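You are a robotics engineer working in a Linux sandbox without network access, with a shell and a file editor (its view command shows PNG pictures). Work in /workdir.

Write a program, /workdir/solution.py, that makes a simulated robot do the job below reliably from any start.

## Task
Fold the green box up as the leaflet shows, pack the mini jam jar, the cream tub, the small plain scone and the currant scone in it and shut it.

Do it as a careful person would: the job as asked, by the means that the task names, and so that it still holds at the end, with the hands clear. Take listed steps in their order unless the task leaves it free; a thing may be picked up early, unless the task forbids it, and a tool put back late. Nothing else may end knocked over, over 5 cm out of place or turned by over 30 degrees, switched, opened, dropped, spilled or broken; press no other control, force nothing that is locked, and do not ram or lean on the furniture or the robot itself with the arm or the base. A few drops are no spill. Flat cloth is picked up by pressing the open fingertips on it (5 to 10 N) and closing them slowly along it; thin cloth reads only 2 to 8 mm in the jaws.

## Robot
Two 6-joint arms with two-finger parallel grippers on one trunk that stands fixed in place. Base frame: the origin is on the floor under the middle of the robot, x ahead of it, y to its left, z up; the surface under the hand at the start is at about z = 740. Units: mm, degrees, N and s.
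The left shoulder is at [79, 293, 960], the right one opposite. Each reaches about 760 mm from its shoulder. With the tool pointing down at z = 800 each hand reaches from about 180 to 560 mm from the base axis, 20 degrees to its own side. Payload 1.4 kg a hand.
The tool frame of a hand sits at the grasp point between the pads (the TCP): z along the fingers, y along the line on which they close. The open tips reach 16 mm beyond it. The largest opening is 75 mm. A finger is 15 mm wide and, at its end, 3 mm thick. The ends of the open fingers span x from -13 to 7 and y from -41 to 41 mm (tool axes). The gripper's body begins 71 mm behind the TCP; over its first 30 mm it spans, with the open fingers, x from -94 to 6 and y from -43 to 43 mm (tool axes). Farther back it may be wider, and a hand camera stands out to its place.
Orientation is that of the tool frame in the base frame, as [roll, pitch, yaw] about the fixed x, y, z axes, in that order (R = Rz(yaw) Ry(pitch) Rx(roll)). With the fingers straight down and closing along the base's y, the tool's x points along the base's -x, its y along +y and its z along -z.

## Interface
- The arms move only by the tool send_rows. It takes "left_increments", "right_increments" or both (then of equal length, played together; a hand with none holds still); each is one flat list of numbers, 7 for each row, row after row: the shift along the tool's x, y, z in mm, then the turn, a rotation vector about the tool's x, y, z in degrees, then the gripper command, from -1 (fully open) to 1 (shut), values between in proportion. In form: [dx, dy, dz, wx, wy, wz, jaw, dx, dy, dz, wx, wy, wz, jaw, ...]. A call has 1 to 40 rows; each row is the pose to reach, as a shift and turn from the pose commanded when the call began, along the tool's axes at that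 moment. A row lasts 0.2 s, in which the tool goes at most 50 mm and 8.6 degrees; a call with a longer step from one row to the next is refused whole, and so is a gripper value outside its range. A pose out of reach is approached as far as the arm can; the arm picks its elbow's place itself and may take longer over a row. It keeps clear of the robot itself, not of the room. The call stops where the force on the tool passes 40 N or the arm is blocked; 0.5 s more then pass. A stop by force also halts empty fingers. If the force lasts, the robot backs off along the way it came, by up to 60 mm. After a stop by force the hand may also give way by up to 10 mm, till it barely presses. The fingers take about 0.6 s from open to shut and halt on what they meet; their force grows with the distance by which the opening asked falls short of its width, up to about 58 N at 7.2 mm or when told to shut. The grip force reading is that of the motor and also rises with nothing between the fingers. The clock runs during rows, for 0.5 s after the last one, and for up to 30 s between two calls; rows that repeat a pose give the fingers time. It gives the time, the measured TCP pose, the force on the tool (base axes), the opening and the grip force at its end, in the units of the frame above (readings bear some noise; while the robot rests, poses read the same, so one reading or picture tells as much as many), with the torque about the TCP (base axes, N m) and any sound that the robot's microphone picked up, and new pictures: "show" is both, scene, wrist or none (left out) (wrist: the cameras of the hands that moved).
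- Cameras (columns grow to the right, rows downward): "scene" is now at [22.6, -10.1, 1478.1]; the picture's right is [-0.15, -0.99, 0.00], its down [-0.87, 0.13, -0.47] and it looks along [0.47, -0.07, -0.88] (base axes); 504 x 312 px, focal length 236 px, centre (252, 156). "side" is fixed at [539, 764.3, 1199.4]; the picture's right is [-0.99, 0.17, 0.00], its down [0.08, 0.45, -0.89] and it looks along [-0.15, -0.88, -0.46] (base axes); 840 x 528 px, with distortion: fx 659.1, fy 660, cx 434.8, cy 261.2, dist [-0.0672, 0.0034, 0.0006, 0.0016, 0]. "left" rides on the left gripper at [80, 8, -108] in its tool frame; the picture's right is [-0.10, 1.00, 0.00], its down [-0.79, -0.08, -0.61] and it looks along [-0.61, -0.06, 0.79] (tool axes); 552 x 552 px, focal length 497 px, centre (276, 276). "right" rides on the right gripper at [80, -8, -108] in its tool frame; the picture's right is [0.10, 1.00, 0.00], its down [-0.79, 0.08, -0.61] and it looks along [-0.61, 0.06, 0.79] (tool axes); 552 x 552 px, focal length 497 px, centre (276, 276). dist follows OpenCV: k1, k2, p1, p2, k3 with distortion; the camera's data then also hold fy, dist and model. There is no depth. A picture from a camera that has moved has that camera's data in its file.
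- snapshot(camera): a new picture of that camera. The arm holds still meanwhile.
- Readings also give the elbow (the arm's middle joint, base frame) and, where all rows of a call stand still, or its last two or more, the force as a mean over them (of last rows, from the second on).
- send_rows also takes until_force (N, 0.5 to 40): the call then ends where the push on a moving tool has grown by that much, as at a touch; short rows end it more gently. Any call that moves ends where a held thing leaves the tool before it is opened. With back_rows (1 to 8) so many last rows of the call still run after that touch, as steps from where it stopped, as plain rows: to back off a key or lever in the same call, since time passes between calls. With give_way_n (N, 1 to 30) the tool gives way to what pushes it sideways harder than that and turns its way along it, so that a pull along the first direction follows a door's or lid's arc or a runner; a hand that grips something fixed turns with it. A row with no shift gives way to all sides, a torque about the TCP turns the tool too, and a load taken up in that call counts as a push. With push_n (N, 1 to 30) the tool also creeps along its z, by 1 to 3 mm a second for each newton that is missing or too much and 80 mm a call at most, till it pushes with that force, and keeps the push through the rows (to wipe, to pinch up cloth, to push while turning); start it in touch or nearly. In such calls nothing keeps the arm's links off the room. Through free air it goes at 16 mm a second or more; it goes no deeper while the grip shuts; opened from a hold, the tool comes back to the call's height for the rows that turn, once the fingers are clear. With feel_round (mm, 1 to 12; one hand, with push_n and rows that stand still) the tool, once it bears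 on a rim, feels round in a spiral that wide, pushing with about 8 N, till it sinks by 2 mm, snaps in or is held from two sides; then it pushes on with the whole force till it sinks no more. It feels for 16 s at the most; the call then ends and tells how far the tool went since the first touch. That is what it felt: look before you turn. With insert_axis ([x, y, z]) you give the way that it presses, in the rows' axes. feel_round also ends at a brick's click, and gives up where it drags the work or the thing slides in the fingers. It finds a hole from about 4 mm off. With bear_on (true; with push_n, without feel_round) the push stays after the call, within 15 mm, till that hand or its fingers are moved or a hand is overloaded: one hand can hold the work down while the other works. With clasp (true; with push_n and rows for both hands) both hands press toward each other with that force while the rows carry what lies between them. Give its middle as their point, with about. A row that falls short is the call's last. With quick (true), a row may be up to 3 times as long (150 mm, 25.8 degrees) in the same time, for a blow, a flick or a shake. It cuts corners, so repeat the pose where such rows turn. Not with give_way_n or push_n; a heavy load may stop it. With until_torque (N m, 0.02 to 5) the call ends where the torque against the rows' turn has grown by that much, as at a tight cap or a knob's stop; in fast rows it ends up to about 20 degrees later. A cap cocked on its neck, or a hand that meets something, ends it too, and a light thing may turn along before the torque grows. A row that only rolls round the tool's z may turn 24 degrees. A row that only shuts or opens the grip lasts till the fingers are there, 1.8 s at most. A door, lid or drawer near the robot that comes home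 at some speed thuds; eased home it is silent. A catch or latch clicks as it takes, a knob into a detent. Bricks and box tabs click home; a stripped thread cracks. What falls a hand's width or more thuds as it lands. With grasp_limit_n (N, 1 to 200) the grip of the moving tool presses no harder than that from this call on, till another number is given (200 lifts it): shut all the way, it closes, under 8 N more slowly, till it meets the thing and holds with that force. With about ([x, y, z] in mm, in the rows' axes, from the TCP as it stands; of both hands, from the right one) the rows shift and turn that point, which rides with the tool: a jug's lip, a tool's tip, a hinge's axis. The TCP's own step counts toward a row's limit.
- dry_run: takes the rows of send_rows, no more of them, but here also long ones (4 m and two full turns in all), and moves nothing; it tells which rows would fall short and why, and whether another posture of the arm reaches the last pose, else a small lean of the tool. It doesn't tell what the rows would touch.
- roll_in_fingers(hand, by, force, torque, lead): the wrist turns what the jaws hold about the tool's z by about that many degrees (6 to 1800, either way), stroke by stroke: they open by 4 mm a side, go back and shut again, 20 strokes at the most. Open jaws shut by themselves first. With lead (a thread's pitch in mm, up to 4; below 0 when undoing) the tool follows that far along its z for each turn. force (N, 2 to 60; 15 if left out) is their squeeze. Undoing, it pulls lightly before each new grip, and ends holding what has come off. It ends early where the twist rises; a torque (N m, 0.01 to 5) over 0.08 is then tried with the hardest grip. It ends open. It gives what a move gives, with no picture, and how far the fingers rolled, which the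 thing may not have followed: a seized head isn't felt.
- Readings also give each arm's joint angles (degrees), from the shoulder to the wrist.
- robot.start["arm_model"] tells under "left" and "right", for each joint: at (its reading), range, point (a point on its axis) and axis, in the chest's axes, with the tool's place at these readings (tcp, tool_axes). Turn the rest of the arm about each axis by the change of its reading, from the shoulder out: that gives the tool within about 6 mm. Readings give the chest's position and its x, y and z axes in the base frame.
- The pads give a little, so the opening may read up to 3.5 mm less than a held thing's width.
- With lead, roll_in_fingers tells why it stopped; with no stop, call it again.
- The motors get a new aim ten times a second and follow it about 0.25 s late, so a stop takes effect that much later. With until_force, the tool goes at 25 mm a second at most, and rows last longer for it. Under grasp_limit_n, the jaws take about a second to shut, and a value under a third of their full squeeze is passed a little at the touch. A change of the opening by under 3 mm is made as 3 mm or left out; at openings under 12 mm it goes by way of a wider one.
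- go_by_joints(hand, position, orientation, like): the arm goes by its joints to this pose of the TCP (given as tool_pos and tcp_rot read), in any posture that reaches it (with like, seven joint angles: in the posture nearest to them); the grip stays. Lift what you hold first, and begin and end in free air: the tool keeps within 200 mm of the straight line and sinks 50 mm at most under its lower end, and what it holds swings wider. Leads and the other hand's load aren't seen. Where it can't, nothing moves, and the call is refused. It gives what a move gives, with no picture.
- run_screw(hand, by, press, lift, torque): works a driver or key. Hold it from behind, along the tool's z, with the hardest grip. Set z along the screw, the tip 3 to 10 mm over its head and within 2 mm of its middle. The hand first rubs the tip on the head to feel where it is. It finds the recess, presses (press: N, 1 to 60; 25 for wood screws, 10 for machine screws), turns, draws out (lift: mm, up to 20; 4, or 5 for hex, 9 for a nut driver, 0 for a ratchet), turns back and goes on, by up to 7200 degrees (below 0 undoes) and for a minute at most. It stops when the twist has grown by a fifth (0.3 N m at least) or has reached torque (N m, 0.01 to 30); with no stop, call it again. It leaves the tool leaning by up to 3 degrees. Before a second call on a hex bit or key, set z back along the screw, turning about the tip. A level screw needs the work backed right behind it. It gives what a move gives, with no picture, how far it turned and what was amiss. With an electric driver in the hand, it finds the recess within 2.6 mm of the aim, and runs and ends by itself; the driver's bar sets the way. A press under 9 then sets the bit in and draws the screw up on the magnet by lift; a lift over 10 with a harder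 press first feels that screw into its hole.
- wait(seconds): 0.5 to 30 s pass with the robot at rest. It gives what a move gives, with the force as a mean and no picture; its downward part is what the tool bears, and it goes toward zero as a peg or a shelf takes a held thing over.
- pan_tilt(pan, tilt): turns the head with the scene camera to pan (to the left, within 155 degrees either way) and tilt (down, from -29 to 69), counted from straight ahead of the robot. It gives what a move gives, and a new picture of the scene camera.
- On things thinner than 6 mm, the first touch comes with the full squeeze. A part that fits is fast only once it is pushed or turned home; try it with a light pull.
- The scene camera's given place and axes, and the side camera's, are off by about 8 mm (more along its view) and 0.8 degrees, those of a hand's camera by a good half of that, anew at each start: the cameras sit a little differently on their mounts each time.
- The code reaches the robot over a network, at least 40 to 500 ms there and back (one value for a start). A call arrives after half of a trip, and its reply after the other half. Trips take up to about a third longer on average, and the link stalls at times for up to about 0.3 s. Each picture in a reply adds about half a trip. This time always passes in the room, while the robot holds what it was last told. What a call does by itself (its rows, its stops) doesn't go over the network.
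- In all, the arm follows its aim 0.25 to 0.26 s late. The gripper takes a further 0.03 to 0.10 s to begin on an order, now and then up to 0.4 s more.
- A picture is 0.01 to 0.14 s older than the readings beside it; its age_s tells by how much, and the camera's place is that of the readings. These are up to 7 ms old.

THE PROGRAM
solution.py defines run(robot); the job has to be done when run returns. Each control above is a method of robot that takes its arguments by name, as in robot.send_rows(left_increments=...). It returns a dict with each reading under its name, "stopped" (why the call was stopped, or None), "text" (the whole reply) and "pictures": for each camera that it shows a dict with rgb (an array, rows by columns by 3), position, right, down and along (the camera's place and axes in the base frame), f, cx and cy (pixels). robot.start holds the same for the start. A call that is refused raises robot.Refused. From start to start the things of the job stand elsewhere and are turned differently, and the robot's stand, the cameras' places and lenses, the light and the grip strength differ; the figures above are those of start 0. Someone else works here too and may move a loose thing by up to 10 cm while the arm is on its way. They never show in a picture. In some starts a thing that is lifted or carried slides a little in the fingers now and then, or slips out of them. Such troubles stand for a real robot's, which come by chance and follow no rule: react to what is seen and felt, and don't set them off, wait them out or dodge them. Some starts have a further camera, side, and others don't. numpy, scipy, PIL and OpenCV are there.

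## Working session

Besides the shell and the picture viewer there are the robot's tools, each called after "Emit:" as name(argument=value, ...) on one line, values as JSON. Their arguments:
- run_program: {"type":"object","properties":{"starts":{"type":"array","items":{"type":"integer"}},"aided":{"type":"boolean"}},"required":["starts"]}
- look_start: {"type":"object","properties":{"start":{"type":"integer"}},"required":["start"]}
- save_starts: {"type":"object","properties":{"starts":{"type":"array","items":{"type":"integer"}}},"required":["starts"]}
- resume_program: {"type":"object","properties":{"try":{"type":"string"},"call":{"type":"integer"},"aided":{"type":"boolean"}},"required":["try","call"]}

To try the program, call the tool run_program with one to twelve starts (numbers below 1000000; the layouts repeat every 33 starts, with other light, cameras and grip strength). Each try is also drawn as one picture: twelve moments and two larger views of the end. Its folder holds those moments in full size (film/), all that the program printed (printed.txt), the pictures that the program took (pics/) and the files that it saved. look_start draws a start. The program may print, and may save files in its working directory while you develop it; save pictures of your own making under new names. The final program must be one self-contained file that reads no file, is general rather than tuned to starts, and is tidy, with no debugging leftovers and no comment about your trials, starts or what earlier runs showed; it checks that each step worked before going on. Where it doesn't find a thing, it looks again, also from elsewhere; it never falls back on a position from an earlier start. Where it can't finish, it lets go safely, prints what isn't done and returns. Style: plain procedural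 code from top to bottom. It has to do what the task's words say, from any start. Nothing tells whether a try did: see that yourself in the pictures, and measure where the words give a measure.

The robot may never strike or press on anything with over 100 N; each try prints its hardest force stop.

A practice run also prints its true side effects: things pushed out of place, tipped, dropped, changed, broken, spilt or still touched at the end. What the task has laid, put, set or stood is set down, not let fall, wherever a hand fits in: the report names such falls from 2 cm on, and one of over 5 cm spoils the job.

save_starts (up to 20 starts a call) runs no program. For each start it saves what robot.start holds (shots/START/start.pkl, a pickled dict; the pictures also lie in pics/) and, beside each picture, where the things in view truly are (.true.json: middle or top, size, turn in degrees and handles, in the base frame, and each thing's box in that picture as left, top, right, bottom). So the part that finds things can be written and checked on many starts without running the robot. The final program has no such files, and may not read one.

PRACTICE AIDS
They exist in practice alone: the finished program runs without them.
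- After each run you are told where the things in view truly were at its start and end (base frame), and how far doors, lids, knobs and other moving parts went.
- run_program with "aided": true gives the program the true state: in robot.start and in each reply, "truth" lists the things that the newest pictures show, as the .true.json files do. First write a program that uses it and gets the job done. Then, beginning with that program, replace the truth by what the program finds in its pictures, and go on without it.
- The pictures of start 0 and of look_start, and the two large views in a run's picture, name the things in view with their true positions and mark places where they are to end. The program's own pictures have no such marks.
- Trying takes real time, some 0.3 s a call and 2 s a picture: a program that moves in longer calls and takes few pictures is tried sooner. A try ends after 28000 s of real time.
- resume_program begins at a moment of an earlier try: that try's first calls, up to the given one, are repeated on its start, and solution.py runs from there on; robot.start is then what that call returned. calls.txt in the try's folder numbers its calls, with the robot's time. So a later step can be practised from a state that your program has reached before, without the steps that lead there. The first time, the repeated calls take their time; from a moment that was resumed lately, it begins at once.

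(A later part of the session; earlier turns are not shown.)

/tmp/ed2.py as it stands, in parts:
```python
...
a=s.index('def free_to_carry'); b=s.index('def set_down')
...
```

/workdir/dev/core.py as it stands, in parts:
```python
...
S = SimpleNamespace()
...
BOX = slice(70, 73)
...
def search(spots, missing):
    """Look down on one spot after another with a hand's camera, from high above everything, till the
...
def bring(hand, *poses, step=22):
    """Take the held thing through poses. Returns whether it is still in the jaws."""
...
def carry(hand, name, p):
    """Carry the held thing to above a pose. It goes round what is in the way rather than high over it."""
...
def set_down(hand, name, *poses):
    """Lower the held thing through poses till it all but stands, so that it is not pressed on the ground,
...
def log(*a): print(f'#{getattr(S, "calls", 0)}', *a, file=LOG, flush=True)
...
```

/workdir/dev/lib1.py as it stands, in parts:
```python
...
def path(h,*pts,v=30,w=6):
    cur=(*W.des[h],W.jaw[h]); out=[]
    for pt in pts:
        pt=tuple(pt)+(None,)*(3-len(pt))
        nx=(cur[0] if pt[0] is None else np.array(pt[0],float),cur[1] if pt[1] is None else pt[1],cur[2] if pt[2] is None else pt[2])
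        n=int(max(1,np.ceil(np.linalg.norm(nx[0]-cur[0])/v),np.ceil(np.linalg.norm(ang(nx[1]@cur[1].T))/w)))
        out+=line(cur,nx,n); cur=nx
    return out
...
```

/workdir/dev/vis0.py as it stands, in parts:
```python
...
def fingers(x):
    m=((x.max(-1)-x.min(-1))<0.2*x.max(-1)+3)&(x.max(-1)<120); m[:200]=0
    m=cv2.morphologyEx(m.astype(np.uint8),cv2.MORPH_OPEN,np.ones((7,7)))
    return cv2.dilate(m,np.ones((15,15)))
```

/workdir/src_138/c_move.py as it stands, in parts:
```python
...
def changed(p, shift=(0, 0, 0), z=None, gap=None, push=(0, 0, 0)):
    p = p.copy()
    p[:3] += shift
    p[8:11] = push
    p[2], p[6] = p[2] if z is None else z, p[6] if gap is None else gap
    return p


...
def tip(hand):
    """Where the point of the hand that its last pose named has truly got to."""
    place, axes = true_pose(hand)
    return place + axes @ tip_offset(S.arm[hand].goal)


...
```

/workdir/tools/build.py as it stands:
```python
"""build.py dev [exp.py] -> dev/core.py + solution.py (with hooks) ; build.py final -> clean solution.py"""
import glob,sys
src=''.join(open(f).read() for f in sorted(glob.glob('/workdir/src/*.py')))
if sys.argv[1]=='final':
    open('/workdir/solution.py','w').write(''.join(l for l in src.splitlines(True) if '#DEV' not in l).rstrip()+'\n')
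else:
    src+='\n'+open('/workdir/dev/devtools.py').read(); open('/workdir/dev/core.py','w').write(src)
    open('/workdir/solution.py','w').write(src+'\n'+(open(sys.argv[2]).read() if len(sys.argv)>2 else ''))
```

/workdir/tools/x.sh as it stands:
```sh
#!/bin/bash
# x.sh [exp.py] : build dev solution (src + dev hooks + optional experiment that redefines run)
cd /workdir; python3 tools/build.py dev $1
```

```bash
cd /workdir && sed -n 253,275p runs/138_start2240/log.txt | cut -c1-200; sed -n 488,497p runs/138_start2240/calls.txt | cut -c1-100; python3 - <<'E'
import numpy as np,glob,re
np.set_printoptions(suppress=True,linewidth=220,precision=1)
M=np.loadtxt('runs/138_start2240/moves.txt')
i=[k for k,m in enumerate(M) if m[0]==1 and abs(m[1]+114)<8 and abs(m[2]-361)<10]
for m in M[i[0]-3:i[-1]+3]: print(int(m[0]),m[1:8],'want',m[13:19],'got',m[25:31],'F',m[-3:])
print('put lines with large z error:')
for f in sorted(glob.glob('runs/1[123]*_start*/log.txt')):
    for l in open(f):
        m=re.search(r'put (.*?) [\d.]+ [lr] tip \[(.*?)\] err \[(.*?)\]',l)
        if m:
            e=np.array(m[3].split(),float)
            if e[2]>3 or abs(e[:2]).max()>6.5: print(f[5:-8],l.strip()[:130])
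E
ls runs/138_start2240/pics | awk -F_ '$1>=555 && $1<=600' | grep png | tr '\n' ' '
```

```text
#511 there second scone 0.57 0.57
#513 EXTRA {'stopped in row 6 (right hand)': 'the held thing left the tool; the commanded pose is now the measured one'}
#513 STOP grip/set_jaws stopped in row 6 (right hand): the held thing left the tool; the commanded pose is now the measured one []
#514 closed second scone 4.5 r tip [589.5 132.3  10.8] err [-0.7 -0.6 -1.2] F [ 0.4 -1.2 -2. ] gap 41.1 
#515 carry 40 0 398 1.0
#517 aligned [ 5.2 -0.8  0. ] []
#517 CMP  [-235.2  401.8  -11.3] d[ 1.8  7.8 -0.3] Fr=88 Ba=90 lOu=89? lTo=90? lIn=90? lFrEa=90? lBaEa=90? rOu=88/90 rTo=90/84 rIn=90/96 rFrEa=90 rBaEa=90
#517 BEND right 7 [-157.8  363.6   98.   -11.3   -9.9  -22.5]
#517 BEND right 12 [-176.6  367.8   98.   -11.3  -11.2  -22.2]
#517 BEND right 17 [-193.1  371.6   98.   -11.3  -12.3  -22. ]
#518 BEND right 17 [-196.3  372.3   88.   -11.3  -12.5  -22. ]
#519 BEND right 15 [-196.3  372.3   27.1  -11.3  -12.5  -22. ]
#520 put second scone 4.2 r tip [ 41.3 -23.5  22.6] err [-3.1 -1.6  2.2] F [ 0.4  0.2 -0.2] gap 41.1 
#520 BEND right 15 [-196.3  372.3   20.4  -11.3  -12.5  -22. ]
#521 BEND right 10 [-196.3  372.3   29.7  -11.3   -8.6  -24.5]
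#522 BEND right 7 [-196.3  372.3   79.   -11.3   -4.1  -27.3]
#522 BEND right 12 [-196.3  372.3   88.5  -11.3   -8.3  -24.6]
#522 BEND right 18 [-196.3  372.3   98.   -11.3  -12.5  -22. ]
#527 aligned [-6.   3.  -1.8] []
#527 CMP  [-234.4  400.8  -10.9] d[ 0.6  7.8 -0.9] Fr=88 Ba=90? lOu=89 lTo=90/81 lIn=90/98 lFrEa=90 lBaEa=90? rOu=88? rTo=90? rIn=90? rFrEa=90? rBaEa=90?
#527 filled 1.0
#527 SAVED packed3
#528 spotted {} []
488 1001.5 s send_rows
489 1005.7 s send_rows
490 1005.8 s snapshot
491 1009.8 s send_rows
492 1011.8 s send_rows
493 1013.5 s send_rows
494 1015.5 s send_rows
495 1017.3 s send_rows
496 1022.1 s send_rows
497 1025.1 s send_rows
1 [270.7 356.3  12.    5.4   2.3 -23.9   0. ] want [  5.   16.3 143.9  -4.   88.9  -0. ] got [  5.4  16.8 144.4  -4.8  88.7   0.4] F [-0.4  0.3  1.9]
1 [270.7 356.3  40.    5.4   2.3 -23.9   0. ] want [  5.   10.  142.1   3.9  88.9  -0. ] got [  5.4   9.9 142.3   4.1  88.5   0.3] F [ 1.2 -1.  -4.5]
1 [ 66.9 356.3  40.   -0.6  -0.2 -24.    0. ] want [ 41.5  25.6 118.4  17.8 104.4  40. ] got [ 41.6  26.  117.9  18.5 104.4  40.2] F [-0.6 -0.6 -0.4]
1 [-113.9  361.3   98.    -0.5   -8.2  -23.9    0. ] want [ 58.6  61.9  38.9  73.3 113.1  58.2] got [ 58.7  62.2  38.8  74.3 113.3  58.4] F [ -5.4 -10.1  -2.9]
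1 [-113.9  361.3   30.    -0.5   -8.2  -23.9    0. ] want [ 58.6  64.1  50.1  59.9 113.1  58.3] got [ 59.   60.8  47.4  66.1 114.7  57.7] F [-2.5 -3.6 16.8]
1 [-113.9  361.3   20.    -0.5   -8.2  -23.9    0. ] want [ 58.6  64.9  50.9  58.3 113.1  58.3] got [ 59.2  60.8  47.6  66.  114.9  57.7] F [-1.7 -1.8 17.3]
1 [-113.9  361.3   20.    -0.5   -8.2  -23.9   53. ] want [ 58.6  64.9  50.9  58.3 113.1  58.3] got [ 58.5  61.2  47.4  64.3 118.6  57.7] F [-0.1 -2.8 15.6]
1 [-113.9  361.3   60.    -0.5   -8.2  -23.9   53. ] want [ 58.6  62.5  46.5  65.2 113.1  58.3] got [ 58.4  60.8  46.4  66.2 114.7  57.9] F [-2.7 -6.3  0.2]
1 [ 67.1 356.8 140.   -0.5  -0.2 -24.   75. ] want [ 41.3  14.7 107.7  39.3 104.4  39.7] got [ 41.1  14.8 107.4  39.6 104.2  39.5] F [1.7 2.  0.3]
1 [415. 280. 280.   0.   0. -30.  75.] want [-35.2 -20.8 110.9  64.5  72.8 -31.2] got [-35.3 -20.4 110.5  64.8  72.9 -31.2] F [-0.9  1.4 -1.8]
put lines with large z error:
114_start683 #58 put second scone 4.8 l tip [-183.3   48.3   14.4] err [-1.4  2.4  3.4] F [ 1.3 -0.4  7.5] gap 39.8
114_start683 #428 put first scone 3.9 l tip [ -8.6 197.8  14.2] err [-0.3  1.1  3.2] F [ 1.  -6.9  3.2] gap 40.8
115_start686 #330 put first scone 4.4 l tip [-41.3  29.2  18.1] err [0.7 0.1 3.1] F [-0.6 -0.1  3.5] gap 40.7
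115_start687 #361 put tub 12.0 r tip [-15.3 -21.4  18.6] err [ 0.7 -0.1  3.6] F [0.  0.2 2.5] gap 50.8
115_start689 #73 put second scone 4.8 r tip [ 363.5 -427.3   15.8] err [0.  1.1 4.8] F [-1.3 -0.7  4.1] gap 37.1
115_start711 #332 put second scone 2.1 l tip [-39.9  30.7  18.6] err [2.1 1.6 3.6] F [ 0.  -1.5  3.5] gap 44.0
115_start722 #57 put first scone 5.3 l tip [-144.8  362.4   14.6] err [-0.7 -0.1  3.6] F [ 1.1 -4.   2.4] gap 40.3
115_start722 #447 put second scone 1.5 r tip [ 43.7 -22.7  19.3] err [-0.3 -1.4  4.3] F [-0.4  0.3  1.8] gap 43.3
117_start2129 #101 put jar 19.7 r tip [437.5 260.4  14.5] err [-0.7 -2.3  3.5] F [-0.2 -2.4  6.4] gap 42.1
117_start683 #384 put first scone 4.1 l tip [21.8 34.6 26.1] err [ 3.8  5.4 11.1] F [-1.1 -2.5  6.4] gap 40.8
117_start689 #447 put tub 10.4 r tip [ 42.8 -24.5  18.6] err [-1.2 -2.1  3.6] F [ 2.9 -1.4  3. ] gap 50.6
119_start722 #467 put second scone 3.1 r tip [-15.2 -21.4  18.3] err [ 0.8 -0.1  3.3] F [-1.1  1.2  4.2] gap 42.6
119_start755 #445 put tub 12.3 r tip [ 43.6 -22.5  19.4] err [-0.4 -0.   4.4] F [-3.8  2.5  3.7] gap 50.8
119_start788 #416 put tub 10.7 r tip [17.5 28.8 20.1] err [-0.5 -0.3  5.1] F [-0.2 -0.7  3.4] gap 51.5
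119_start788 #449 put first scone 2.8 r tip [ 43.8 -22.1  18.5] err [-0.2 -0.8  3.5] F [ 1.1 -0.3  2.3] gap 41.8
119_start788 #476 put jar 15.7 r tip [-17.3 -15.8  40.2] err [-1.3  4.6 25.2] F [ 0.4 -0.8  7.5] gap 42.1
120_start2113 #420 put jar 20.0 r tip [ 43.5 -23.1  18.5] err [-0.5 -1.8  3.5] F [ 1.2 -0.7  5.2] gap 41.9
120_start2129 #373 put first scone 2.5 l tip [ 43.5 -21.1  18.1] err [-0.5  0.3  3.1] F [1.2 0.7 2.9] gap 43.2
120_start2202 #44 put tub 9.6 r tip [447.  -37.3  16.4] err [1.4 0.5 5.4] F [-0.7 -0.6  5.3] gap 51.8
120_start2203 #85 put second scone 2.0 l tip [-404.2  309.    14.6] err [-0.4  0.1  3.6] F [-1.   1.9  1.4] gap 43.4
120_start2204 #71 put jar 17.1 r tip [554.9 -50.4  14.3] err [-1.  -3.8  3.3] F [-1.2 -1.8  6.6] gap 42.4
120_start722 #468 put second scone 6.1 r tip [-16.6 -21.8  20. ] err [-0.6 -0.4  5. ] F [ 0.5 -0.3  4.5] gap 38.6
120_start788 #429 put second scone 3.6 r tip [ 44.1 -22.3  18.4] err [ 0.1 -1.   3.4] F [0.1 1.3 3.6] gap 41.4
124_start2205 #297 put second scone 3.3 l tip [-41.7  29.3  18.3] err [0.3 0.1 3.3] F [-0.6 -2.5  3.9] gap 42.0
124_start2206 #360 put first scone 4.3 l tip [ 46.6 -19.6  21.1] err [2.6 1.7 6.1] F [-0.9 -1.   2.8] gap 41.3
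134_start2217 #42 put jar 17.0 r tip [ 460.6 -251.2   38.1] err [ 0.5 -2.1 24.1] F [-3.8 -7.  26. ] gap 41.0
138_start2229 #424 put first scone 5.5 l tip [18.1 30.2 20.9] err [0.1 1.  3.9] F [-1.9 -1.8  4.6] gap 40.3
138_start2240 #493 put jar 16.2 r tip [ 49.  -21.9  71.2] err [ 5.  -0.6 51.3] F [ 1.8 -1.7 17.3] gap 40.6
138_start2240 #546 put jar 15.7 r tip [-18.6 -21.6  20.2] err [-2.8 -0.6  3.2] F [ 3.3 -2.1  0.4] gap 42.1
561_scene.png 562_scene.png 564_left.png 570_right.png 572_right.png 577_scene.png 585_scene.png 595_scene.png 596_left.png 
```

```bash
cd /workdir && python3 - <<'E'
import glob,cv2,numpy as np
d='runs/138_start2240/'
calls=[l.split() for l in open(d+'calls.txt') if l.split() and l.split()[0].isdigit()]
shots=[int(c[0]) for c in calls if c[-1] in ('snapshot','pan_tilt')]
pics=sorted(p for p in glob.glob(d+'pics/*.png') if '/000_' not in p)
pics.sort(key=lambda p:int(p.split('/')[-1].split('_')[0]))
print(len(shots),len(pics))
ims=[]
for n in (480,490,498):
    p=pics[shots.index(n)]; print(n,p); im=cv2.imread(p); ims.append(cv2.resize(im[95:215,140:330],None,fx=2.6,fy=2.6,interpolation=cv2.INTER_CUBIC))
cv2.imwrite('view/a.png',np.hstack(ims))
E
grep -n "def withdraw" -A26 src/h_shut.py
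```

```text
164 164
480 runs/138_start2240/pics/514_right.png
490 runs/138_start2240/pics/524_scene.png
498 runs/138_start2240/pics/532_scene.png
269:def withdraw(hand):
270-    """Put back what a hand carries, let go and get clear."""
271-    if S.held and S.held[0] == hand:
272-        _, name, p = S.held
273-        carry(hand, name, p)
274-        set_down(hand, name, p)
275-    p = changed(here(hand), gap=max(here(hand)[6], 35))
276-    move(hand, changed(here(hand)), p, p, p, eased(hand, changed(p, z=max(p[2], 170))), step=20, grasp_limit_n=200)
277-    rest(hand)
278-
279-
280-def run(robot):
281-    set_up(robot)
282-    steps = {"laid out": get_ready, "folded": fold_box, "packed": pack, "shut": shut}
283-    try:
284-        for name, step in list(steps.items()):
285-            step()
286-            del steps[name]
287-            save(name.replace(" ", "_"))  #DEV
288-    except (Failed, robot.Refused) as trouble:
289-        print(f"Not done: the box is not {', '.join(steps)}. Reason: {trouble}.")
290-        note_failure()  #DEV
291-        for hand in HANDS:
292-            try:
293-                withdraw(hand)
294-            except (Failed, robot.Refused):
295-                print(f"The {hand} hand could not get clear.")
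```

View /workdir/view/a.png

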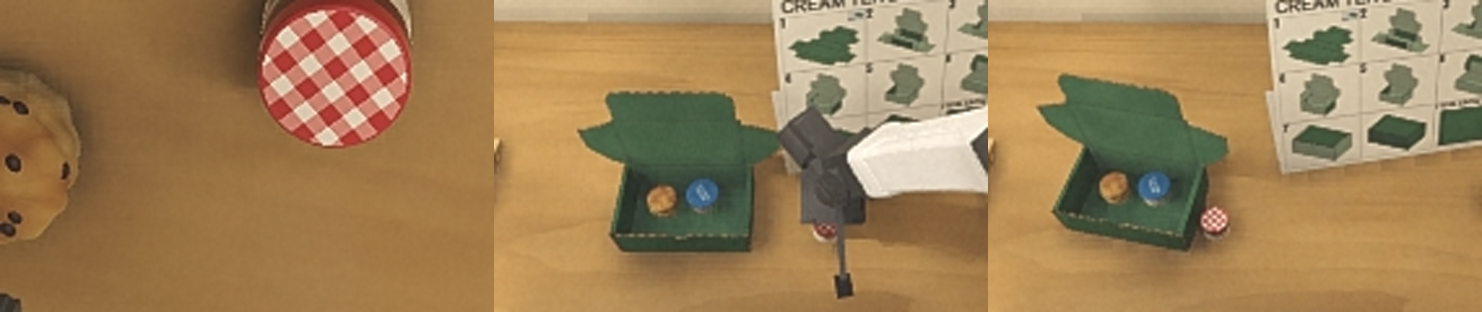

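```bash
cd /workdir && python3 - <<'E'
import sys; sys.path.insert(0,'tools'); from sub import sub
sub('h','''    """Put the handiest of the things that are still out at a place in the box. Returns its name."""''','''    """Put the handiest of the things that are still out at a place in the box. Returns its name, or None if
    it has stayed outside. It crosses the wall with room to spare, as it may have slid down in the fingers."""''')
sub('h','''((side * 160, -25), 98), ((slot[0], min(slot[1], -5)), 98),''','''((side * 165, -25), 112), ((slot[0], min(slot[1], -5)), 112),''')
sub('h','''    if set_down(hand, name, changed(p, z=58), p):
''','''    if bring(hand, changed(p, z=54), step=12) and tip(hand)[2] > 63:
        log("FOUL", tip(hand))  #DEV
        bring(hand, over, edge, beside)
        put_back()
        return None
    if set_down(hand, name, p):
''')
sub('h','''        _, name, p = S.held
        carry(hand, name, p)
        set_down(hand, name, p)
''','''        put_back()
''')
sub('f','''def set_down(hand, name, *poses):
    """Lower the held thing through poses till it all but stands, so that it is not pressed on the ground,
    and open the jaws. Returns whether it came along."""
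    bring(hand, *poses[:-1], changed(poses[-1], 12 * Z), step=12)
    arrived = bring(hand, changed(poses[-1], 2 * Z), step=4)
''','''def set_down(hand, name, p):
    """Lower the held thing till it all but stands, so that it is not pressed on the ground, and open
    the jaws. Returns whether it came along."""
    bring(hand, changed(p, 12 * Z), step=12)
    arrived = bring(hand, changed(p, 2 * Z), step=4)
''')
sub('f','''    return arrived

''','''    return arrived


def put_back():
    """Set the held thing down where it was picked up."""
    if S.held:
        hand, name, p = S.held
        carry(hand, name, p)
        set_down(hand, name, p)

''')
E
grep -n "set_down(" src/*.py; grep -n "def move_both" -A62 src/c_move.py | grep -v "#DEV" | cut -c1-150; python3 - <<'E'
import numpy as np,glob
# height error at the old 'over' and at lowering in the box, to see how far the tip may trail
e=[]
import re
for f in glob.glob('/workdir/runs/1[23]*_start*/log.txt'):
    for l in open(f):
        m=re.search(r'put (.*?) [\d.]+ [lr] tip \[(.*?)\] err \[(.*?)\]',l)
        if m: e.append(float(m[3].split()[2]))
print(np.percentile(e,[0,5,50,95,99]))
E
```

```text
src/f_carry.py:347:def set_down(hand, name, p):
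src/f_carry.py:364:        set_down(hand, name, p)
src/f_carry.py:463:            if set_down(hand, name, p):
src/h_shut.py:36:    if set_down(hand, name, p):
151:def move_both(paths, step=30, spin=6, again=True, **options):
152-    """Play a path for each named hand. If a bump stops the robot, go on once more, slowly.
153-    Returns whether the paths were played to their ends; if not, S.to_go has the rest of them."""
154-    plans = {hand: plan_rows(hand, poses, step, spin) for hand, poses in paths.items()}
155-    total, to_go = max(map(len, plans.values())), {}
156-    for first in range(0, total, 40):
157-        arguments = {}
158-        for hand, rows in plans.items():
159-            arm, numbers = S.arm[hand], []
160-            place, axes = arm.command
161-            for k in range(first, min(first + 40, total)):
162-                arm.command, arm.goal, arm.joints, arm.way, _ = rows[min(k, len(rows) - 1)]
163-                numbers += [*(arm.command[0] - place) @ axes, *turn_vector(axes.T @ arm.command[1]),
164-                            np.clip(1 - arm.goal[6] / 37.5, -1, 1)]
165-            arguments[hand + "_increments"] = [float(n) for n in numbers]
166-        reply = call("send_rows", **arguments, **options)
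167-        early = re.search(r"(stopped in|as far as the arm can:) row (\d+)", reply["text"])
168-        if early or reply["stopped"]:
170-            for hand, rows in plans.items():
171-                arm, row = S.arm[hand], rows[min(first + int(early[2]) if early else total, len(rows)) - 1]
172-                arm.command, arm.goal, arm.joints, arm.way, number = row
173-                arm.unsure, to_go[hand] = True, paths[hand][number:]
174-            if reply["stopped"]:
175-                recover(plans)
176-            S.to_go = to_go
177-            return bool(reply["stopped"]) and again and move_both(to_go, step / 2, spin, False, **options)
179-    return True
180-
181-
182-def recover(moving):
183-    """A stop makes both arms forget what they were told. A hand that held still takes up its push again."""
184-    goals = {hand: here(hand) for hand in HANDS}
185-    for hand in HANDS:
186-        take_stock(hand)
187-        S.arm[hand].unsure = True
188-    for hand, p in goals.items():
189-        if hand not in moving and p[8:11].any():
190-            move(hand, p, step=8, again=False)
191-
192-
193-def move(hand, *poses, **options):
194-    return move_both({hand: poses}, **options)
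195-
196-
197-def give(hand):
198-    """The matrix of how many mm the point of the hand yields for each newton."""
199-    points, axes = chain(hand, S.arm[hand].joints)[2:4]
200-    levers = np.cross(axes, here(hand)[:3] - points)
201-    return levers.T @ (levers / STIFFNESS[:, None])
202-
203-
204-def steer(hand, poses, most=4):
205-    """Go through poses against a load, adding to their push what it takes to get there.
206-    Returns False where something holds the hand back."""
207-    extra = np.zeros(3)
208-    for p in poses:
209-        for _ in range(3):
210-            move(hand, changed(p, push=p[8:11] + extra), step=8)
211-            lag = p[:3] - tip(hand)
213-            extra = np.clip(extra + 0.6 * np.linalg.solve(give(hand) + np.eye(3), lag), -most, most)
[-5.2   -3.2   -0.5    2.6    5.312]
```

```bash
cd /workdir && cat > exp/e27.py <<'E'
_study, _ONCE = study, []
def study(shots, *a, **k):
    import traceback
    r = _study(shots, *a, **k)
    n = int(os.getcwd().split('start')[-1]) if 'runs' in os.getcwd() else 0
    if n in (2233, 2234) and not _ONCE and len(S.packed) == 2 and traceback.extract_stack()[-2].name == 'pack_next':
        _ONCE.append(1); S.x[BOX.start + 1] -= 38; log('SHIFTED', S.held[1])
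    return r
E
tools/x.sh; (timeout 500 python3 dev/sim.py all 29 > /tmp/a.txt 2>&1 & timeout 500 python3 dev/sim.py all 21 > /tmp/b.txt 2>&1; wait); tail -n 5 /tmp/a.txt | cut -c1-250; tail -n 5 /tmp/b.txt | cut -c1-250; tools/x.sh exp/e27.py
```

```text
    box-leaflet fold_box/stand_back_wall -15 [-145, 378, 0]
    bend fold_wings/fold_wing -6 ('left', [-322, 447, 133, -85, -54, 7])
    bend fold_wings/hold_tuck -8 ('left', [-245, 455, 245, -88, -60, 2])
    bend fold_wings/leave_tuck -5 ('left', [-265, 408, 239, -114, -63, -24])
    bend close_lid/crush_tuck -9 ('right', [-151, 388, 229, 0, 22, 0])
    leaflet fold_first_ear/fold_back_ear 3 [204, 480, 3, -8, 48, -17]
    arms fold_left/fold_front_ear 9 [16, 336, 43, -15, -12, -8]
    platform fold_box/stand_back_wall 0 [175, 407, 42, 0, 0, -53]
    thing carry/bring 2 ('jar', [488, 340], [478, 461, 40, 12, 10, -46])
    bend fold_wings/leave_tuck -3 ('right', [195, 456, 256, 88, 60, 2])
```

```bash
cd /workdir && ls && cat tools/x.sh && cat exp/e27.py && wc -l src/*.py solution.py final_135.py
```

```text
baseline_097.py
dev
exp
final_135.py
pics
runs
shots
solution.py
src
src_097
src_115
src_119
src_124
src_134
src_138
start0
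tools
view
#!/bin/bash
# x.sh [exp.py] : build dev solution (src + dev hooks + optional experiment that redefines run)
cd /workdir; python3 tools/build.py dev $1
_study, _ONCE = study, []
def study(shots, *a, **k):
    import traceback
    r = _study(shots, *a, **k)
    n = int(os.getcwd().split('start')[-1]) if 'runs' in os.getcwd() else 0
    if n in (2233, 2234) and not _ONCE and len(S.packed) == 2 and traceback.extract_stack()[-2].name == 'pack_next':
        _ONCE.append(1); S.x[BOX.start + 1] -= 38; log('SHIFTED', S.held[1])
    return r
    56 src/a_base.py
   243 src/b_model.py
   267 src/c_move.py
   253 src/d_see.py
   131 src/e_find.py
   554 src/f_carry.py
   521 src/g_fold.py
   299 src/h_shut.py
  2485 solution.py
  2236 final_135.py
  7045 total
```

```bash
cd /workdir && cat src/f_carry.py
```

```text
# ---------------------------------------------------------------- going about and looking

HEAD_TILT, HEAD_PANS = 58, (0, 18, -18)


def eased(hand, p):
    """The pose, leant toward the hand's shoulder as far as its reach asks."""
    way = S.arm[hand].links[0][:2] - p[:2]
    for extra in range(0, 60, 5):
        leant = p.copy()
        leant[4:6] += extra * way / np.linalg.norm(way)
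        if reaches(hand, leant, margin=6):
            return leant
    return p


def line(start, end, step):
    return np.linspace(start, end, int(np.linalg.norm(end[:3] - start[:3]) / step) + 2)


def route(hand, p, height):
    """Poses that lead up to a height, across, and down to a pose."""
    start, end = (changed(q, z=max(q[2], height)) for q in (here(hand), p))
    return [eased(hand, q) for q in line(start, end, 80)] + [p]


def travel(hand, p, height=175):
    """Go to a pose by way of a height, and once more, higher up, if something is in the way."""
    for extra in (0, 60):
        went = move(hand, *route(hand, p, height + extra), step=40, spin=7, again=False)
        if went or np.linalg.norm(tip(hand) - p[:3]) < 20:
            return
    raise Failed(f"the {hand} hand's way is barred")


def rest_pose(hand):
    return pose(SIDE[hand] * 415, 280, 280, 0, (0, -30), 75)


def rest(*hands):
    """Take hands out of the head camera's view of the table."""
    hands = [hand for hand in hands or HANDS if np.linalg.norm((here(hand) - rest_pose(hand))[:3]) > 30]
    if hands:
        move_both({hand: route(hand, rest_pose(hand), 175) for hand in hands}, step=40, spin=7, again=False)
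    for hand in hands:
        if S.arm[hand].unsure:
            travel(hand, rest_pose(hand))
            jump(hand, rest_pose(hand))


def end_room(spheres):
    """How far an arm keeps short of the table's end, beyond which there may be a wall."""
    return S.table_end - (spheres[:, 0] + spheres[:, 3]).max()


def viewpoint(hand, target, height, yaw, lean=(0, 0), sight=(-78, 0, 124)):
    """A pose, with the fingertips at a height, from which a hand's camera sees a point."""
    way, best = S.arm[hand].links[0][:2] - target[:2], None
    for extra in range(0, 55, 5):
        p = pose(*target, yaw, lean + extra * way / np.linalg.norm(way), 75)
        axes = tool_pose(p)[1]
        ray = axes @ sight
        eye = target + ray * (height - target[2] + (axes @ (78, 0, -124))[2]) / ray[2]
        p[:3] = eye + axes @ (-78, 0, 124)
        joints, margin = joints_for(hand, p)
        if ray[2] < -30 and margin > 7 and end_room(body_spheres(hand, joints, 75)) > 15:
            best = p
            if joints[2] > 50:
                break
    return best


def head_shot(pan):
    """A picture by the head camera, which is turned aside for it if a pan is given."""
    if pan:
        call("pan_tilt", pan=pan, tilt=HEAD_TILT)
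    shot = take("scene")
    if pan:
        call("pan_tilt", pan=0, tilt=HEAD_TILT)
    return shot


def look_from(hand, point, height, yaw, lean):
    """Correct the estimate by a hand's look at a point of the blank. The yaw is for the right hand.
    Returns whether the picture fitted."""
    s = SIDE[hand]
    p = viewpoint(hand, on_box(pose(*point))[:3], height, s * yaw, np.multiply(lean, (s, 1)))
    if p is None:
        return False
    travel(hand, p, max(130, height))
    shot = take(hand)
    if not S.arm[hand].mounted:
        fit_fingertips(shot)
    return fit_box(shot)


def locate_blank():
    """Find the flat blank with the head camera."""
    rest()
    for pan in HEAD_PANS:
        shot = head_shot(pan)
        score, box = find_blank(shot)
        if score > 0.5:
            expect(BOX, box, [8, 8, 2], afresh=True)
            fit_box(shot)
            S.x[BOX.stop - 1] = wrap(S.x[BOX][2])
            compare()  #DEV
            return shot
    raise Failed("the flat box is not to be seen")


def calibrate():
    """Learn the arms' errors from pictures of the flat blank in several postures."""
    views = ((0, 20, 150, 0, (0, 0)), (60, -25, 110, 70, (0, 0)), (110, 15, 100, 0, (20, -10)),
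             (0, -35, 90, 100, (0, -15)), (80, 105, 100, -30, (10, -25)))
    for hand, s in SIDE.items():
        for _ in range(3):
            locate_blank()
            seen = [look_from(hand, (*turned((s * x, y), -S.x[BOX][2]) + (0, 45), 0), height, yaw, lean)
                    for x, y, height, yaw, lean in views]
            compare()  #DEV
            if sum(seen) > 1:
                break
        else:
            raise Failed(f"the {hand} hand's camera does not find the box")


# ---------------------------------------------------------------- picking and placing

TIPS_UP, LIFTED, STRAY = 12, 40, 130
# For each kind of thing, the opening that the jaws go for and the force that they may use. They pass
# a small force by some newtons, and a scone dents at 7, so its grip is kept light by the opening.
GRIPS = {"jar": (0, 20), "tub": (0, 10), "scone": (41.5, 3)}


def square(middle, half, cell):
    steps = np.arange(-half, half + cell, cell)
    return middle + np.stack(np.meshgrid(steps, steps), -1)


def spot_all(shot, places, names):
    """Note where the named things stand. One that was seen before is looked for only so far from there as
    it may have been moved, and none where three close looks found nothing. Returns the names of those that
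    did not show plainly."""
    missing = list(names)
    for kind in dict.fromkeys(THINGS[name] for name in names):
        alike = [name for name in THINGS if THINGS[name] == kind]
        for p in spot_things(shot, kind, places, 0.44, [S.things[name] for name in alike if name in S.things]):
            away = {name: np.linalg.norm(S.things[name] - p) if name in S.things else STRAY for name in THINGS}
            near = [name for name in alike if name in missing and away[name] <= STRAY]
            if (near and all(away[name] > 35 for name in THINGS if name not in missing)
                    and sum(np.linalg.norm(p - q) < 25 for q in S.empty) < 3):
                name = min(near, key=away.get)
                S.things[name] = p
                missing.remove(name)
    log("spotted", {n: S.things[n].round() for n in names if n not in missing}, missing)  #DEV
    return missing


def search(spots, missing):
    """Look down on one spot after another with a hand's camera, from high above everything, till the
    missing things have shown. Returns the names of those that have not."""
    for spot in spots:
        hand = "left" if spot[0] < 0 else "right"
        out = spot - S.arm[hand].links[0][:2]
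        p = viewpoint(hand, np.r_[spot, 30], 265, np.degrees(np.arctan2(-out[0], out[1])), sight=(-45, 0, 124))
        if missing and p is not None and crowding(hand, p, None) < 1:
            rest(OTHER[hand])
            travel(hand, p, 280)
            missing = spot_all(take(hand), square(spot, 240, 3), missing)
    return missing


def find_things(names):
    """Find things with the head camera. The hands' cameras look for those that do not show: where they
    last were, where the head sees something like them, and then all over the table."""
    rest()
    shot = take("scene")
    missing = spot_all(shot, TABLE, names)
    missing = search([S.things[name] for name in missing if name in S.things], missing)
    if missing:
        S.things = {name: place for name, place in S.things.items() if name not in missing}
        hints = [p for name in missing for p in spot_things(shot, THINGS[name], TABLE, 0.15)
                 if all(np.linalg.norm(p - q) > 35 for q in S.things.values())]
        missing = search(hints + [np.array([x, y]) for x in (-520, -320, -110, 110, 320, 480)
                                  for y in (340, 480, 620)], missing)
    if missing:
        raise Failed(f"the {missing[0]} is not to be seen")
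    rest()


def spot_closely(hand, name):
    """Where a thing stands by a hand's camera, if that is near where it is thought to be."""
    found = spot_things(take(hand), THINGS[name], square(S.things[name], 135, 1.5), 0.3, shyness=0.3)
    others = [S.things[other] for other in S.things if other != name]
    found = [p for p in found if abs(p - S.things[name]).max() < 60
             and all(np.linalg.norm(p - q) > 25 for q in others)]
    log("close", name, [p - S.things[name] for p in found], found)  #DEV
    if not found:
        S.empty.append(S.things[name])
    return found[0] if found else None


def still_there(hand, name):
    """Whether a hand's camera sees a thing just where it was."""
    places = square(S.things[name], 105, 1.5)
    fit, away = thing_scores(take(hand), THINGS[name], places)[0], np.linalg.norm(places - S.things[name], axis=2)
    log("there", name, round(fit[away < 5].max(), 2), round(fit[away < 30].max(), 2))  #DEV
    return fit[away < 5].max() > 0.66 * max(fit[away < 30].max(), 0.45)


def grasp_pose(place, yaw, lean, gap=75, z=TIPS_UP):
    """Jaws round an upright thing, the hand leaning toward its camera, which stays off the table."""
    ahead = turned((0, np.interp(lean, (0, 21, 47, 51), (-4.6, 0, 5.8, 1))), yaw)
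    return pose(*place + ahead, z + 2.2 * max(lean - 47, 0), yaw, turned((0, -lean), yaw), gap)


def crowding(hand, p, name):
    """By how many mm a hand in a pose comes too near to anything but the named thing."""
    joints, margin = joints_for(hand, p)
    if margin < 5 or p[2] < 150 and not reaches(hand, changed(p, (0, 0, 50))):
        return np.inf
    spheres = body_spheres(hand, joints, p[6])
    centres = spheres[:-7, :3]
    if platform_room(spheres) < 12 or end_room(spheres) < -10:
        return np.inf
    gaps = [np.hypot(np.maximum(room(S.air_room, centres), 0), np.maximum(centres[:, 2] - 145, 0)) - 12]
    gaps += [np.hypot(np.maximum(np.linalg.norm(centres[:, :2] - place, axis=1) - 26, 0),
                      np.maximum(centres[:, 2] - 42, 0)) - 6
             for other, place in S.things.items() if other != name]
    if crease("back") > 45:
        local = np.c_[turned(spheres[:, :2] - S.x[BOX][:2], -S.x[BOX][2]), spheres[:, 2]]
        for middle, half in (((0, 0, 0), (110, 65, 70)), ((0, 65, 0), (150, 8, 250))):
            gaps.append(np.linalg.norm(np.maximum(abs(local - middle) - half, 0), axis=1) - 8)
    return sum(max((spheres[:len(gap), 3] - gap).max(), 0) for gap in gaps) + 2 * max(15 - end_room(spheres), 0)


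def best_grasp(name, place, hands, leans, tried=()):
    """Cost, hand, yaw and lean of the best way to hold a thing at a place. Yaws tried in vain cost more."""
    options = []
    for hand in hands:
        out = place - S.arm[hand].links[0][:2]
        for twist in (0, 20, -20, 45, -45, 70, -70, 90, -90):
            yaw = np.degrees(np.arctan2(-out[0], out[1])) + twist
            cost = abs(twist) / 20 + np.linalg.norm(out) / 200 + 2 * sum(abs(yaw - other) < 30 for other in tried)
            options += [(cost + crowding(hand, grasp_pose(place, yaw, lean), name) + abs(lean - 22) / 15
                         + 4 * max(lean - 47, 0), hand, yaw, lean) for lean in leans]
    return min(options)


def set_jaws(hand, gap, **options):
    move(hand, *[changed(here(hand), gap=gap)] * 6, **options)


def holds(hand):
    """Whether a thing is in the jaws. If they feel next to nothing, they are read again at rest, and then
    shut a little farther to find out."""
    for attempt in range(4):
        gap, force = S.reply[hand + "_finger_gap"], S.reply[hand + "_grasp_force"]
        if force >= 1 or gap < 33 or attempt == 3:
            break
        log("feel", gap, force)  #DEV
        if attempt == 0:
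            call("wait", seconds=0.5)
        else:
            set_jaws(hand, gap - 3.2)
    return force >= 1 and 33 <= gap < 66


def bring(hand, *poses, step=22):
    """Take the held thing through poses. Returns whether it is still in the jaws."""
    for _ in range(2):
        if not holds(hand) or move(hand, *[changed(p, gap=here(hand)[6]) for p in poses],
                                   step=step, spin=5, again=False):
            break
        poses = S.to_go[hand]
    kept = holds(hand)
    if S.held and not kept:
        S.things[S.held[1]], S.held = tip(hand)[:2], None
    return kept


def grip(hand, name, p):
    """Go down round a thing and lift it. Returns whether it came along."""
    move(hand, p, step=12)
    if tip(hand)[2] < p[2] + 8:
        gap, force = GRIPS[THINGS[name]]
        set_jaws(hand, gap, grasp_limit_n=force)
        state(hand, f"closed {name} {S.reply[hand + '_grasp_force']}")  #DEV
        if bring(hand, changed(p, z=LIFTED), step=12):
            S.held = hand, name, p
            return True
    set_jaws(hand, 75, grasp_limit_n=200)
    return False


def pick(name, hands, leans):
    """Take a thing up, looking for it anew if it has gone. Returns the hand and its lean, or None
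    if these hands and leans do not get at it."""
    tried = []
    for attempt in range(8):
        cost, hand, yaw, lean = best_grasp(name, S.things[name], hands, leans, tried)
        log("grasp", name, round(cost, 1), hand, round(yaw), lean)  #DEV
        if np.isinf(cost):
            return None
        rest(OTHER[hand])
        view = viewpoint(hand, np.r_[S.things[name], 30], 150, yaw, sight=(-45, 0, 124))
        travel(hand, grasp_pose(S.things[name], yaw, lean, z=62) if view is None else view)
        place = spot_closely(hand, name)
        if place is not None:
            S.things[name], p = place, grasp_pose(place, yaw, lean)
            if crowding(hand, p, name) > cost + 5:
                continue
            travel(hand, changed(p, z=58), 100)
            if (attempt > 3 or still_there(hand, name)) and grip(hand, name, p):
                return hand, lean
        tried.append(yaw)
        find_things([name])
    raise Failed(f"the {name} could not be picked up")


def laden_crowding(hand, name, p):
    """By how many mm a hand, and the thing in it, come too near to anything else."""
    lack = [66 - np.linalg.norm(p[:2] - place) for other, place in S.things.items() if other != name and p[2] < 64]
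    lack += [38 - room(S.air_room, p)] if p[2] < 150 else []
    return crowding(hand, changed(p, gap=50), name) + max([0, *lack])


def carry(hand, name, p):
    """Carry the held thing to above a pose. It goes round what is in the way rather than high over it."""
    way, least = (p - here(hand))[:3] * (1, 1, 0), np.inf
    aside = np.cross(Z, way) / max(np.linalg.norm(way), 1)
    for height, detour in [*itertools.product((LIFTED, 66, 100), (0, 60, -60, 130, -130)), (160, 0)]:
        cost = (height / 40) ** 2 + abs(detour) / 50
        if cost < least:
            start, end = changed(here(hand), z=height), changed(p, z=height)
            middle = changed((start + end) / 2, detour * aside)
            poses = [eased(hand, q) for q in [*line(start, middle, 45), *line(middle, end, 45)[1:]]]
            cost += max(laden_crowding(hand, name, q) for q in poses[1:])
            if cost <= least:
                least, best = cost, poses
                chosen = height, detour  #DEV
    log("carry", *chosen, round(np.linalg.norm(way)), np.round(least))  #DEV
    return bring(hand, *best)


def set_down(hand, name, p):
    """Lower the held thing till it all but stands, so that it is not pressed on the ground, and open
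    the jaws. Returns whether it came along."""
    bring(hand, changed(p, 12 * Z), step=12)
    arrived = bring(hand, changed(p, 2 * Z), step=4)
    state(hand, f"put {name} {S.reply[hand + '_grasp_force']}")  #DEV
    set_jaws(hand, 2 * KINDS[THINGS[name]][0] + 10, grasp_limit_n=200)
    S.held = None
    move(hand, eased(hand, changed(here(hand), z=max(here(hand)[2], 60))), step=20)
    return arrived


def put_back():
    """Set the held thing down where it was picked up."""
    if S.held:
        hand, name, p = S.held
        carry(hand, name, p)
        set_down(hand, name, p)


# ---------------------------------------------------------------- making room

OUTLINE = EDGE_POINT[EDGE_CUT][::3, :2]
# Where leaning grippers come low while they fold: half width, and from and to in y.
WORK_ZONES = ((395, -100, 110), (330, -175, 215), (200, -260, 500))
# For each stage of the folding: whether the lid still lies low, the box's best and least distance
# from the robot, the turns that it may have, and the discs about it (x, y, radius) that have to be free.
STAGES = {
    "sides": (False, 388, 378, [0],
              ((-315, 20, 90), (315, 20, 90), (175, 140, 15), (147, 110, 10), (87, 155, 10), (0, 165, 10))),
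    "left ears": (True, 388, 388, [0], ((-270, 110, 45),)),
    "first ear": (True, 400, 320, [0, -10, -20], ((200, 145, 20), (250, 155, 20), (320, 135, 15))),
    "front wall": (True, 400, 395, [0], ()),
}


def blank_crowding(box, margin):
    """How badly the flat blank fits at a place."""
    points = turned(OUTLINE, box[2]) + box[:2]
    return (np.sum(np.maximum(margin - room(S.air_room, points), 0) ** 2)
            + np.sum(np.maximum(PLATFORM_Y - points[:, 1], 0) ** 2))


def choose_sites():
    """A place for each stage of the folding. They differ only as far as a cramped table asks."""
    S.sites, last = {}, 0
    for stage, (lid_low, best, nearest, turns, discs) in STAGES.items():
        def cost(site):
            lack = [max(radius - room(S.air_room, site[:2] + turned(spot, site[2])), 0) for *spot, radius in discs]
            return (lid_low * blank_crowding(site, 28) + 8 * np.sum(np.square(lack))
                    + 0.1 * (site[0] - last) ** 2 + 0.5 * (site[1] - best) ** 2 + 60 * abs(site[2]))

        S.sites[stage] = min((np.array([x, y, yaw], float) for x in range(-240, 101, 5)
                              for y in range(best, nearest - 1, -5) for yaw in turns), key=cost)
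        last = S.sites[stage][0]


def next_stage(box, site):
    """Where to drag the blank next on its way to a site."""
    def rubbing(step, margin):
        return sum(blank_crowding(box + step * share, margin) for share in (0.5, 1, (1, 1, 0.5), (0.6, 0.6, 1)))

    way = np.r_[site[:2] - box[:2], wrap(site[2] - box[2])]
    stages = max(np.linalg.norm(way[:2]) / 60, abs(way[2]) / 16)
    if stages < 0.35 or stages < 1 and rubbing(way, 15) < 30:
        return box + way
    way /= max(np.ceil(stages), 2)
    shifts = [np.array([x, y, 0]) for x in range(-48, 49, 12) for y in range(-48, 49, 12)]
    return box + way + min(shifts, key=lambda shift: shift @ shift + rubbing(way + shift, 32))


def in_the_way(site, margin):
    """The cells of the table's map that the blank crosses on its way to a site or that the folding needs."""
    box, cells = S.x[BOX], on_blank(TABLE, S.x[BOX], margin + 30)
    for _ in range(14):
        box = next_stage(box, site)
        cells |= on_blank(TABLE, box, margin + 35)
    for stage, (lid_low, *_) in STAGES.items():
        x, y = turned(TABLE - S.sites[stage][:2], -S.sites[stage][2]).transpose(2, 0, 1)
        for half, near, far in WORK_ZONES[lid_low:]:
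            cells |= (abs(x) < half + margin) & (y > near - margin) & (y < far + margin)
    return cells


def parking_place(name, tolls, hand, lean):
    """Cost, place and pose of the best place to which a hand with this lean can bring a thing."""
    places = TABLE[::3, ::3].reshape(-1, 2)
    costs = np.linalg.norm(places - S.things[name], axis=1) / 20 + tolls[::3, ::3].ravel()
    costs += 5 * np.maximum(50 - room(S.floor_room, places), 0) + np.maximum(100 - room(S.air_room, places), 0)
    span = np.linalg.norm(places - S.arm[hand].links[0][:2], axis=1)
    costs += np.maximum(span - 455 - 4.5 * lean, 0) + np.maximum(span - 540, 0) / 10
    costs += np.maximum(340 - places[:, 1], 0) + 2 * np.maximum(abs(places[:, 0]) - 550, 0)
    for other in S.things.keys() - {name}:
        costs += 3 * np.maximum(110 - np.linalg.norm(places - S.things[other], axis=1), 0)
    best = np.inf, None, None
    for k in np.argsort(costs)[:240:6]:
        if costs[k] < best[0] - 4:
            cost, _, yaw, _ = best_grasp(name, places[k], [hand], [lean])
            if cost + costs[k] < best[0]:
                best = cost + costs[k], places[k], grasp_pose(places[k], yaw, lean)
    return best


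def park(name, tolls):
    """Move a thing to a better place. The tolls tell how bad each cell of the table's map is."""
    for _ in range(5):
        grasps = [best_grasp(name, S.things[name], [hand], [lean])
                  for hand in HANDS for lean in (5, 14, 22, 32, 42, 47, 51)]
        plans = [(cost, hand, lean, *parking_place(name, tolls, hand, lean))
                 for cost, hand, _, lean in grasps if cost < min(grasps)[0] + 12]
        _, hand, lean, cost, place, p = min(plans, key=lambda plan: plan[0] + plan[3], default=[None] * 6)
        if place is None:
            raise Failed(f"the {name} cannot be moved out of the way")
        if pick(name, [hand], [lean]):
            log("park", name, place, np.round(cost), lean)  #DEV
            carry(hand, name, p)
            if set_down(hand, name, p):
                S.things[name] = place
                return
            find_things([name])
    raise Failed(f"the {name} could not be moved")


def clear_site(site):
    """Move the things that are in the way of the folding. If there is no room on a thing's own side,
    it goes to the middle, and from there with the other hand."""
    for _ in range(10):
        find_things(THINGS)
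        needed = in_the_way(site, 0)
        names = [name for name in THINGS if room(1.0 * needed, S.things[name]) > 0.5]
        if not names:
            return
        name = min(names, key=lambda n: best_grasp(n, S.things[n], HANDS, (22, 42))[0])
        middle = (abs(TABLE[..., 0]) < 20) & (abs(S.things[name][0]) > 80)
        park(name, np.where(middle, 20, 1000 * in_the_way(site, 18)))
    raise Failed("there is no room to fold the box")


def stroke(hand, a, b, most_lean):
    """Poses at either end of a pressing fingertip's way between two points, or None where it has no room."""
    s = SIDE[hand]
    for yaw, out, ahead in ((0, 25, 0), (0, 20, -25), (90, 0, -25), (90, 0, 15)):
        ends = [eased(hand, pose(*q, 3, s * yaw, (s * out, ahead))) for q in (a, b)]
        if all(q[1] > S.table_front + 25 and np.linalg.norm(q[4:6]) < most_lean and crowding(hand, q, None) < 12
               and platform_room(hand_spheres(hand, changed(q, (0, -25, -35)))) > 10 for q in ends):
            return ends
    return None


def drag(goal):
    """Slide the blank with a pressing fingertip of each hand. It follows them only in part, and turns
    with them only if they are far apart."""
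    box = S.x[BOX].copy()
    first, last = box - 0.2 * (goal - box), box + (goal - box) * (1.05, 1.05, 1.4)
    ways = [[turned(spot, q[2]) + q[:2] for q in (first, last)]
            for spot in ((-165, 0), (165, 0), (0, 195), (0, -65), (-60, 70), (60, 70))]
    pairs = [(left, right) for left in ways for right in ways if min(right[k][0] - left[k][0] for k in (0, 1)) > 60]
    pairs.sort(key=lambda pair: -np.linalg.norm(pair[0][0] - pair[1][0]))
    for most_lean, (left, right) in itertools.product((62, 90), pairs):
        pair = {"left": stroke("left", *left, most_lean), "right": stroke("right", *right, most_lean)}
        if all(pair.values()) and all(hands_apart(a, b) > 15 for a, b in zip(*pair.values())):
            break
    else:
        raise Failed("the hands do not reach the flat box")
    log("pair", [q[0][:6].round() for q in pair.values()])  #DEV
    move_both({hand: route(hand, changed(a, z=12), 120) for hand, (a, b) in pair.items()}, step=35, spin=7)
    move_both({hand: [a, changed(a, push=-7 * Z)] for hand, (a, b) in pair.items()}, step=8)
    pull = {hand: 3.5 * (b - a)[:3] / max(np.linalg.norm((b - a)[:3]), 10) - 7 * Z for hand, (a, b) in pair.items()}
    count = int(max(np.linalg.norm((b - a)[:3]) for a, b in pair.values()) / 9) + 2
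    move_both({hand: [changed(q, push=pull[hand]) for q in np.linspace(a, b, count)] + [changed(b, push=-7 * Z)]
               for hand, (a, b) in pair.items()}, step=12)
    move_both({hand: [b, changed(b, z=40)] for hand, (a, b) in pair.items()}, step=15)
    log("dragged", box, "->", goal)  #DEV


def bring_blank(site):
    """Drag the blank to the site, with its lid away from the robot."""
    for attempt in range(22):
        locate_blank()
        slack = 1 + attempt // 8
        if np.linalg.norm(S.x[BOX][:2] - site[:2]) < 9 * slack and abs(S.x[BOX][2] - site[2]) < 3 * slack:
            return
        clear_site(site)
        drag(next_stage(S.x[BOX], site))
    raise Failed("the flat box could not be slid into place")


def get_ready():
    """Look round, learn the arms' errors, and lay the blank out with room about it."""
    for hand in HANDS:
        jump(hand, rest_pose(hand))
    call("pan_tilt", pan=0, tilt=HEAD_TILT)
    calibrate()
    shot = locate_blank()
    spot_all(shot, TABLE, THINGS)
    map_room(shot)
    find_things(THINGS)
    map_room(shot)
    choose_sites()
    site = S.sites["first ear"]
    log("site", S.sites)  #DEV
    save("cal")  #DEV
    bring_blank(site)
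    calibrate()
    bring_blank(site)
    clear_site(site)
```

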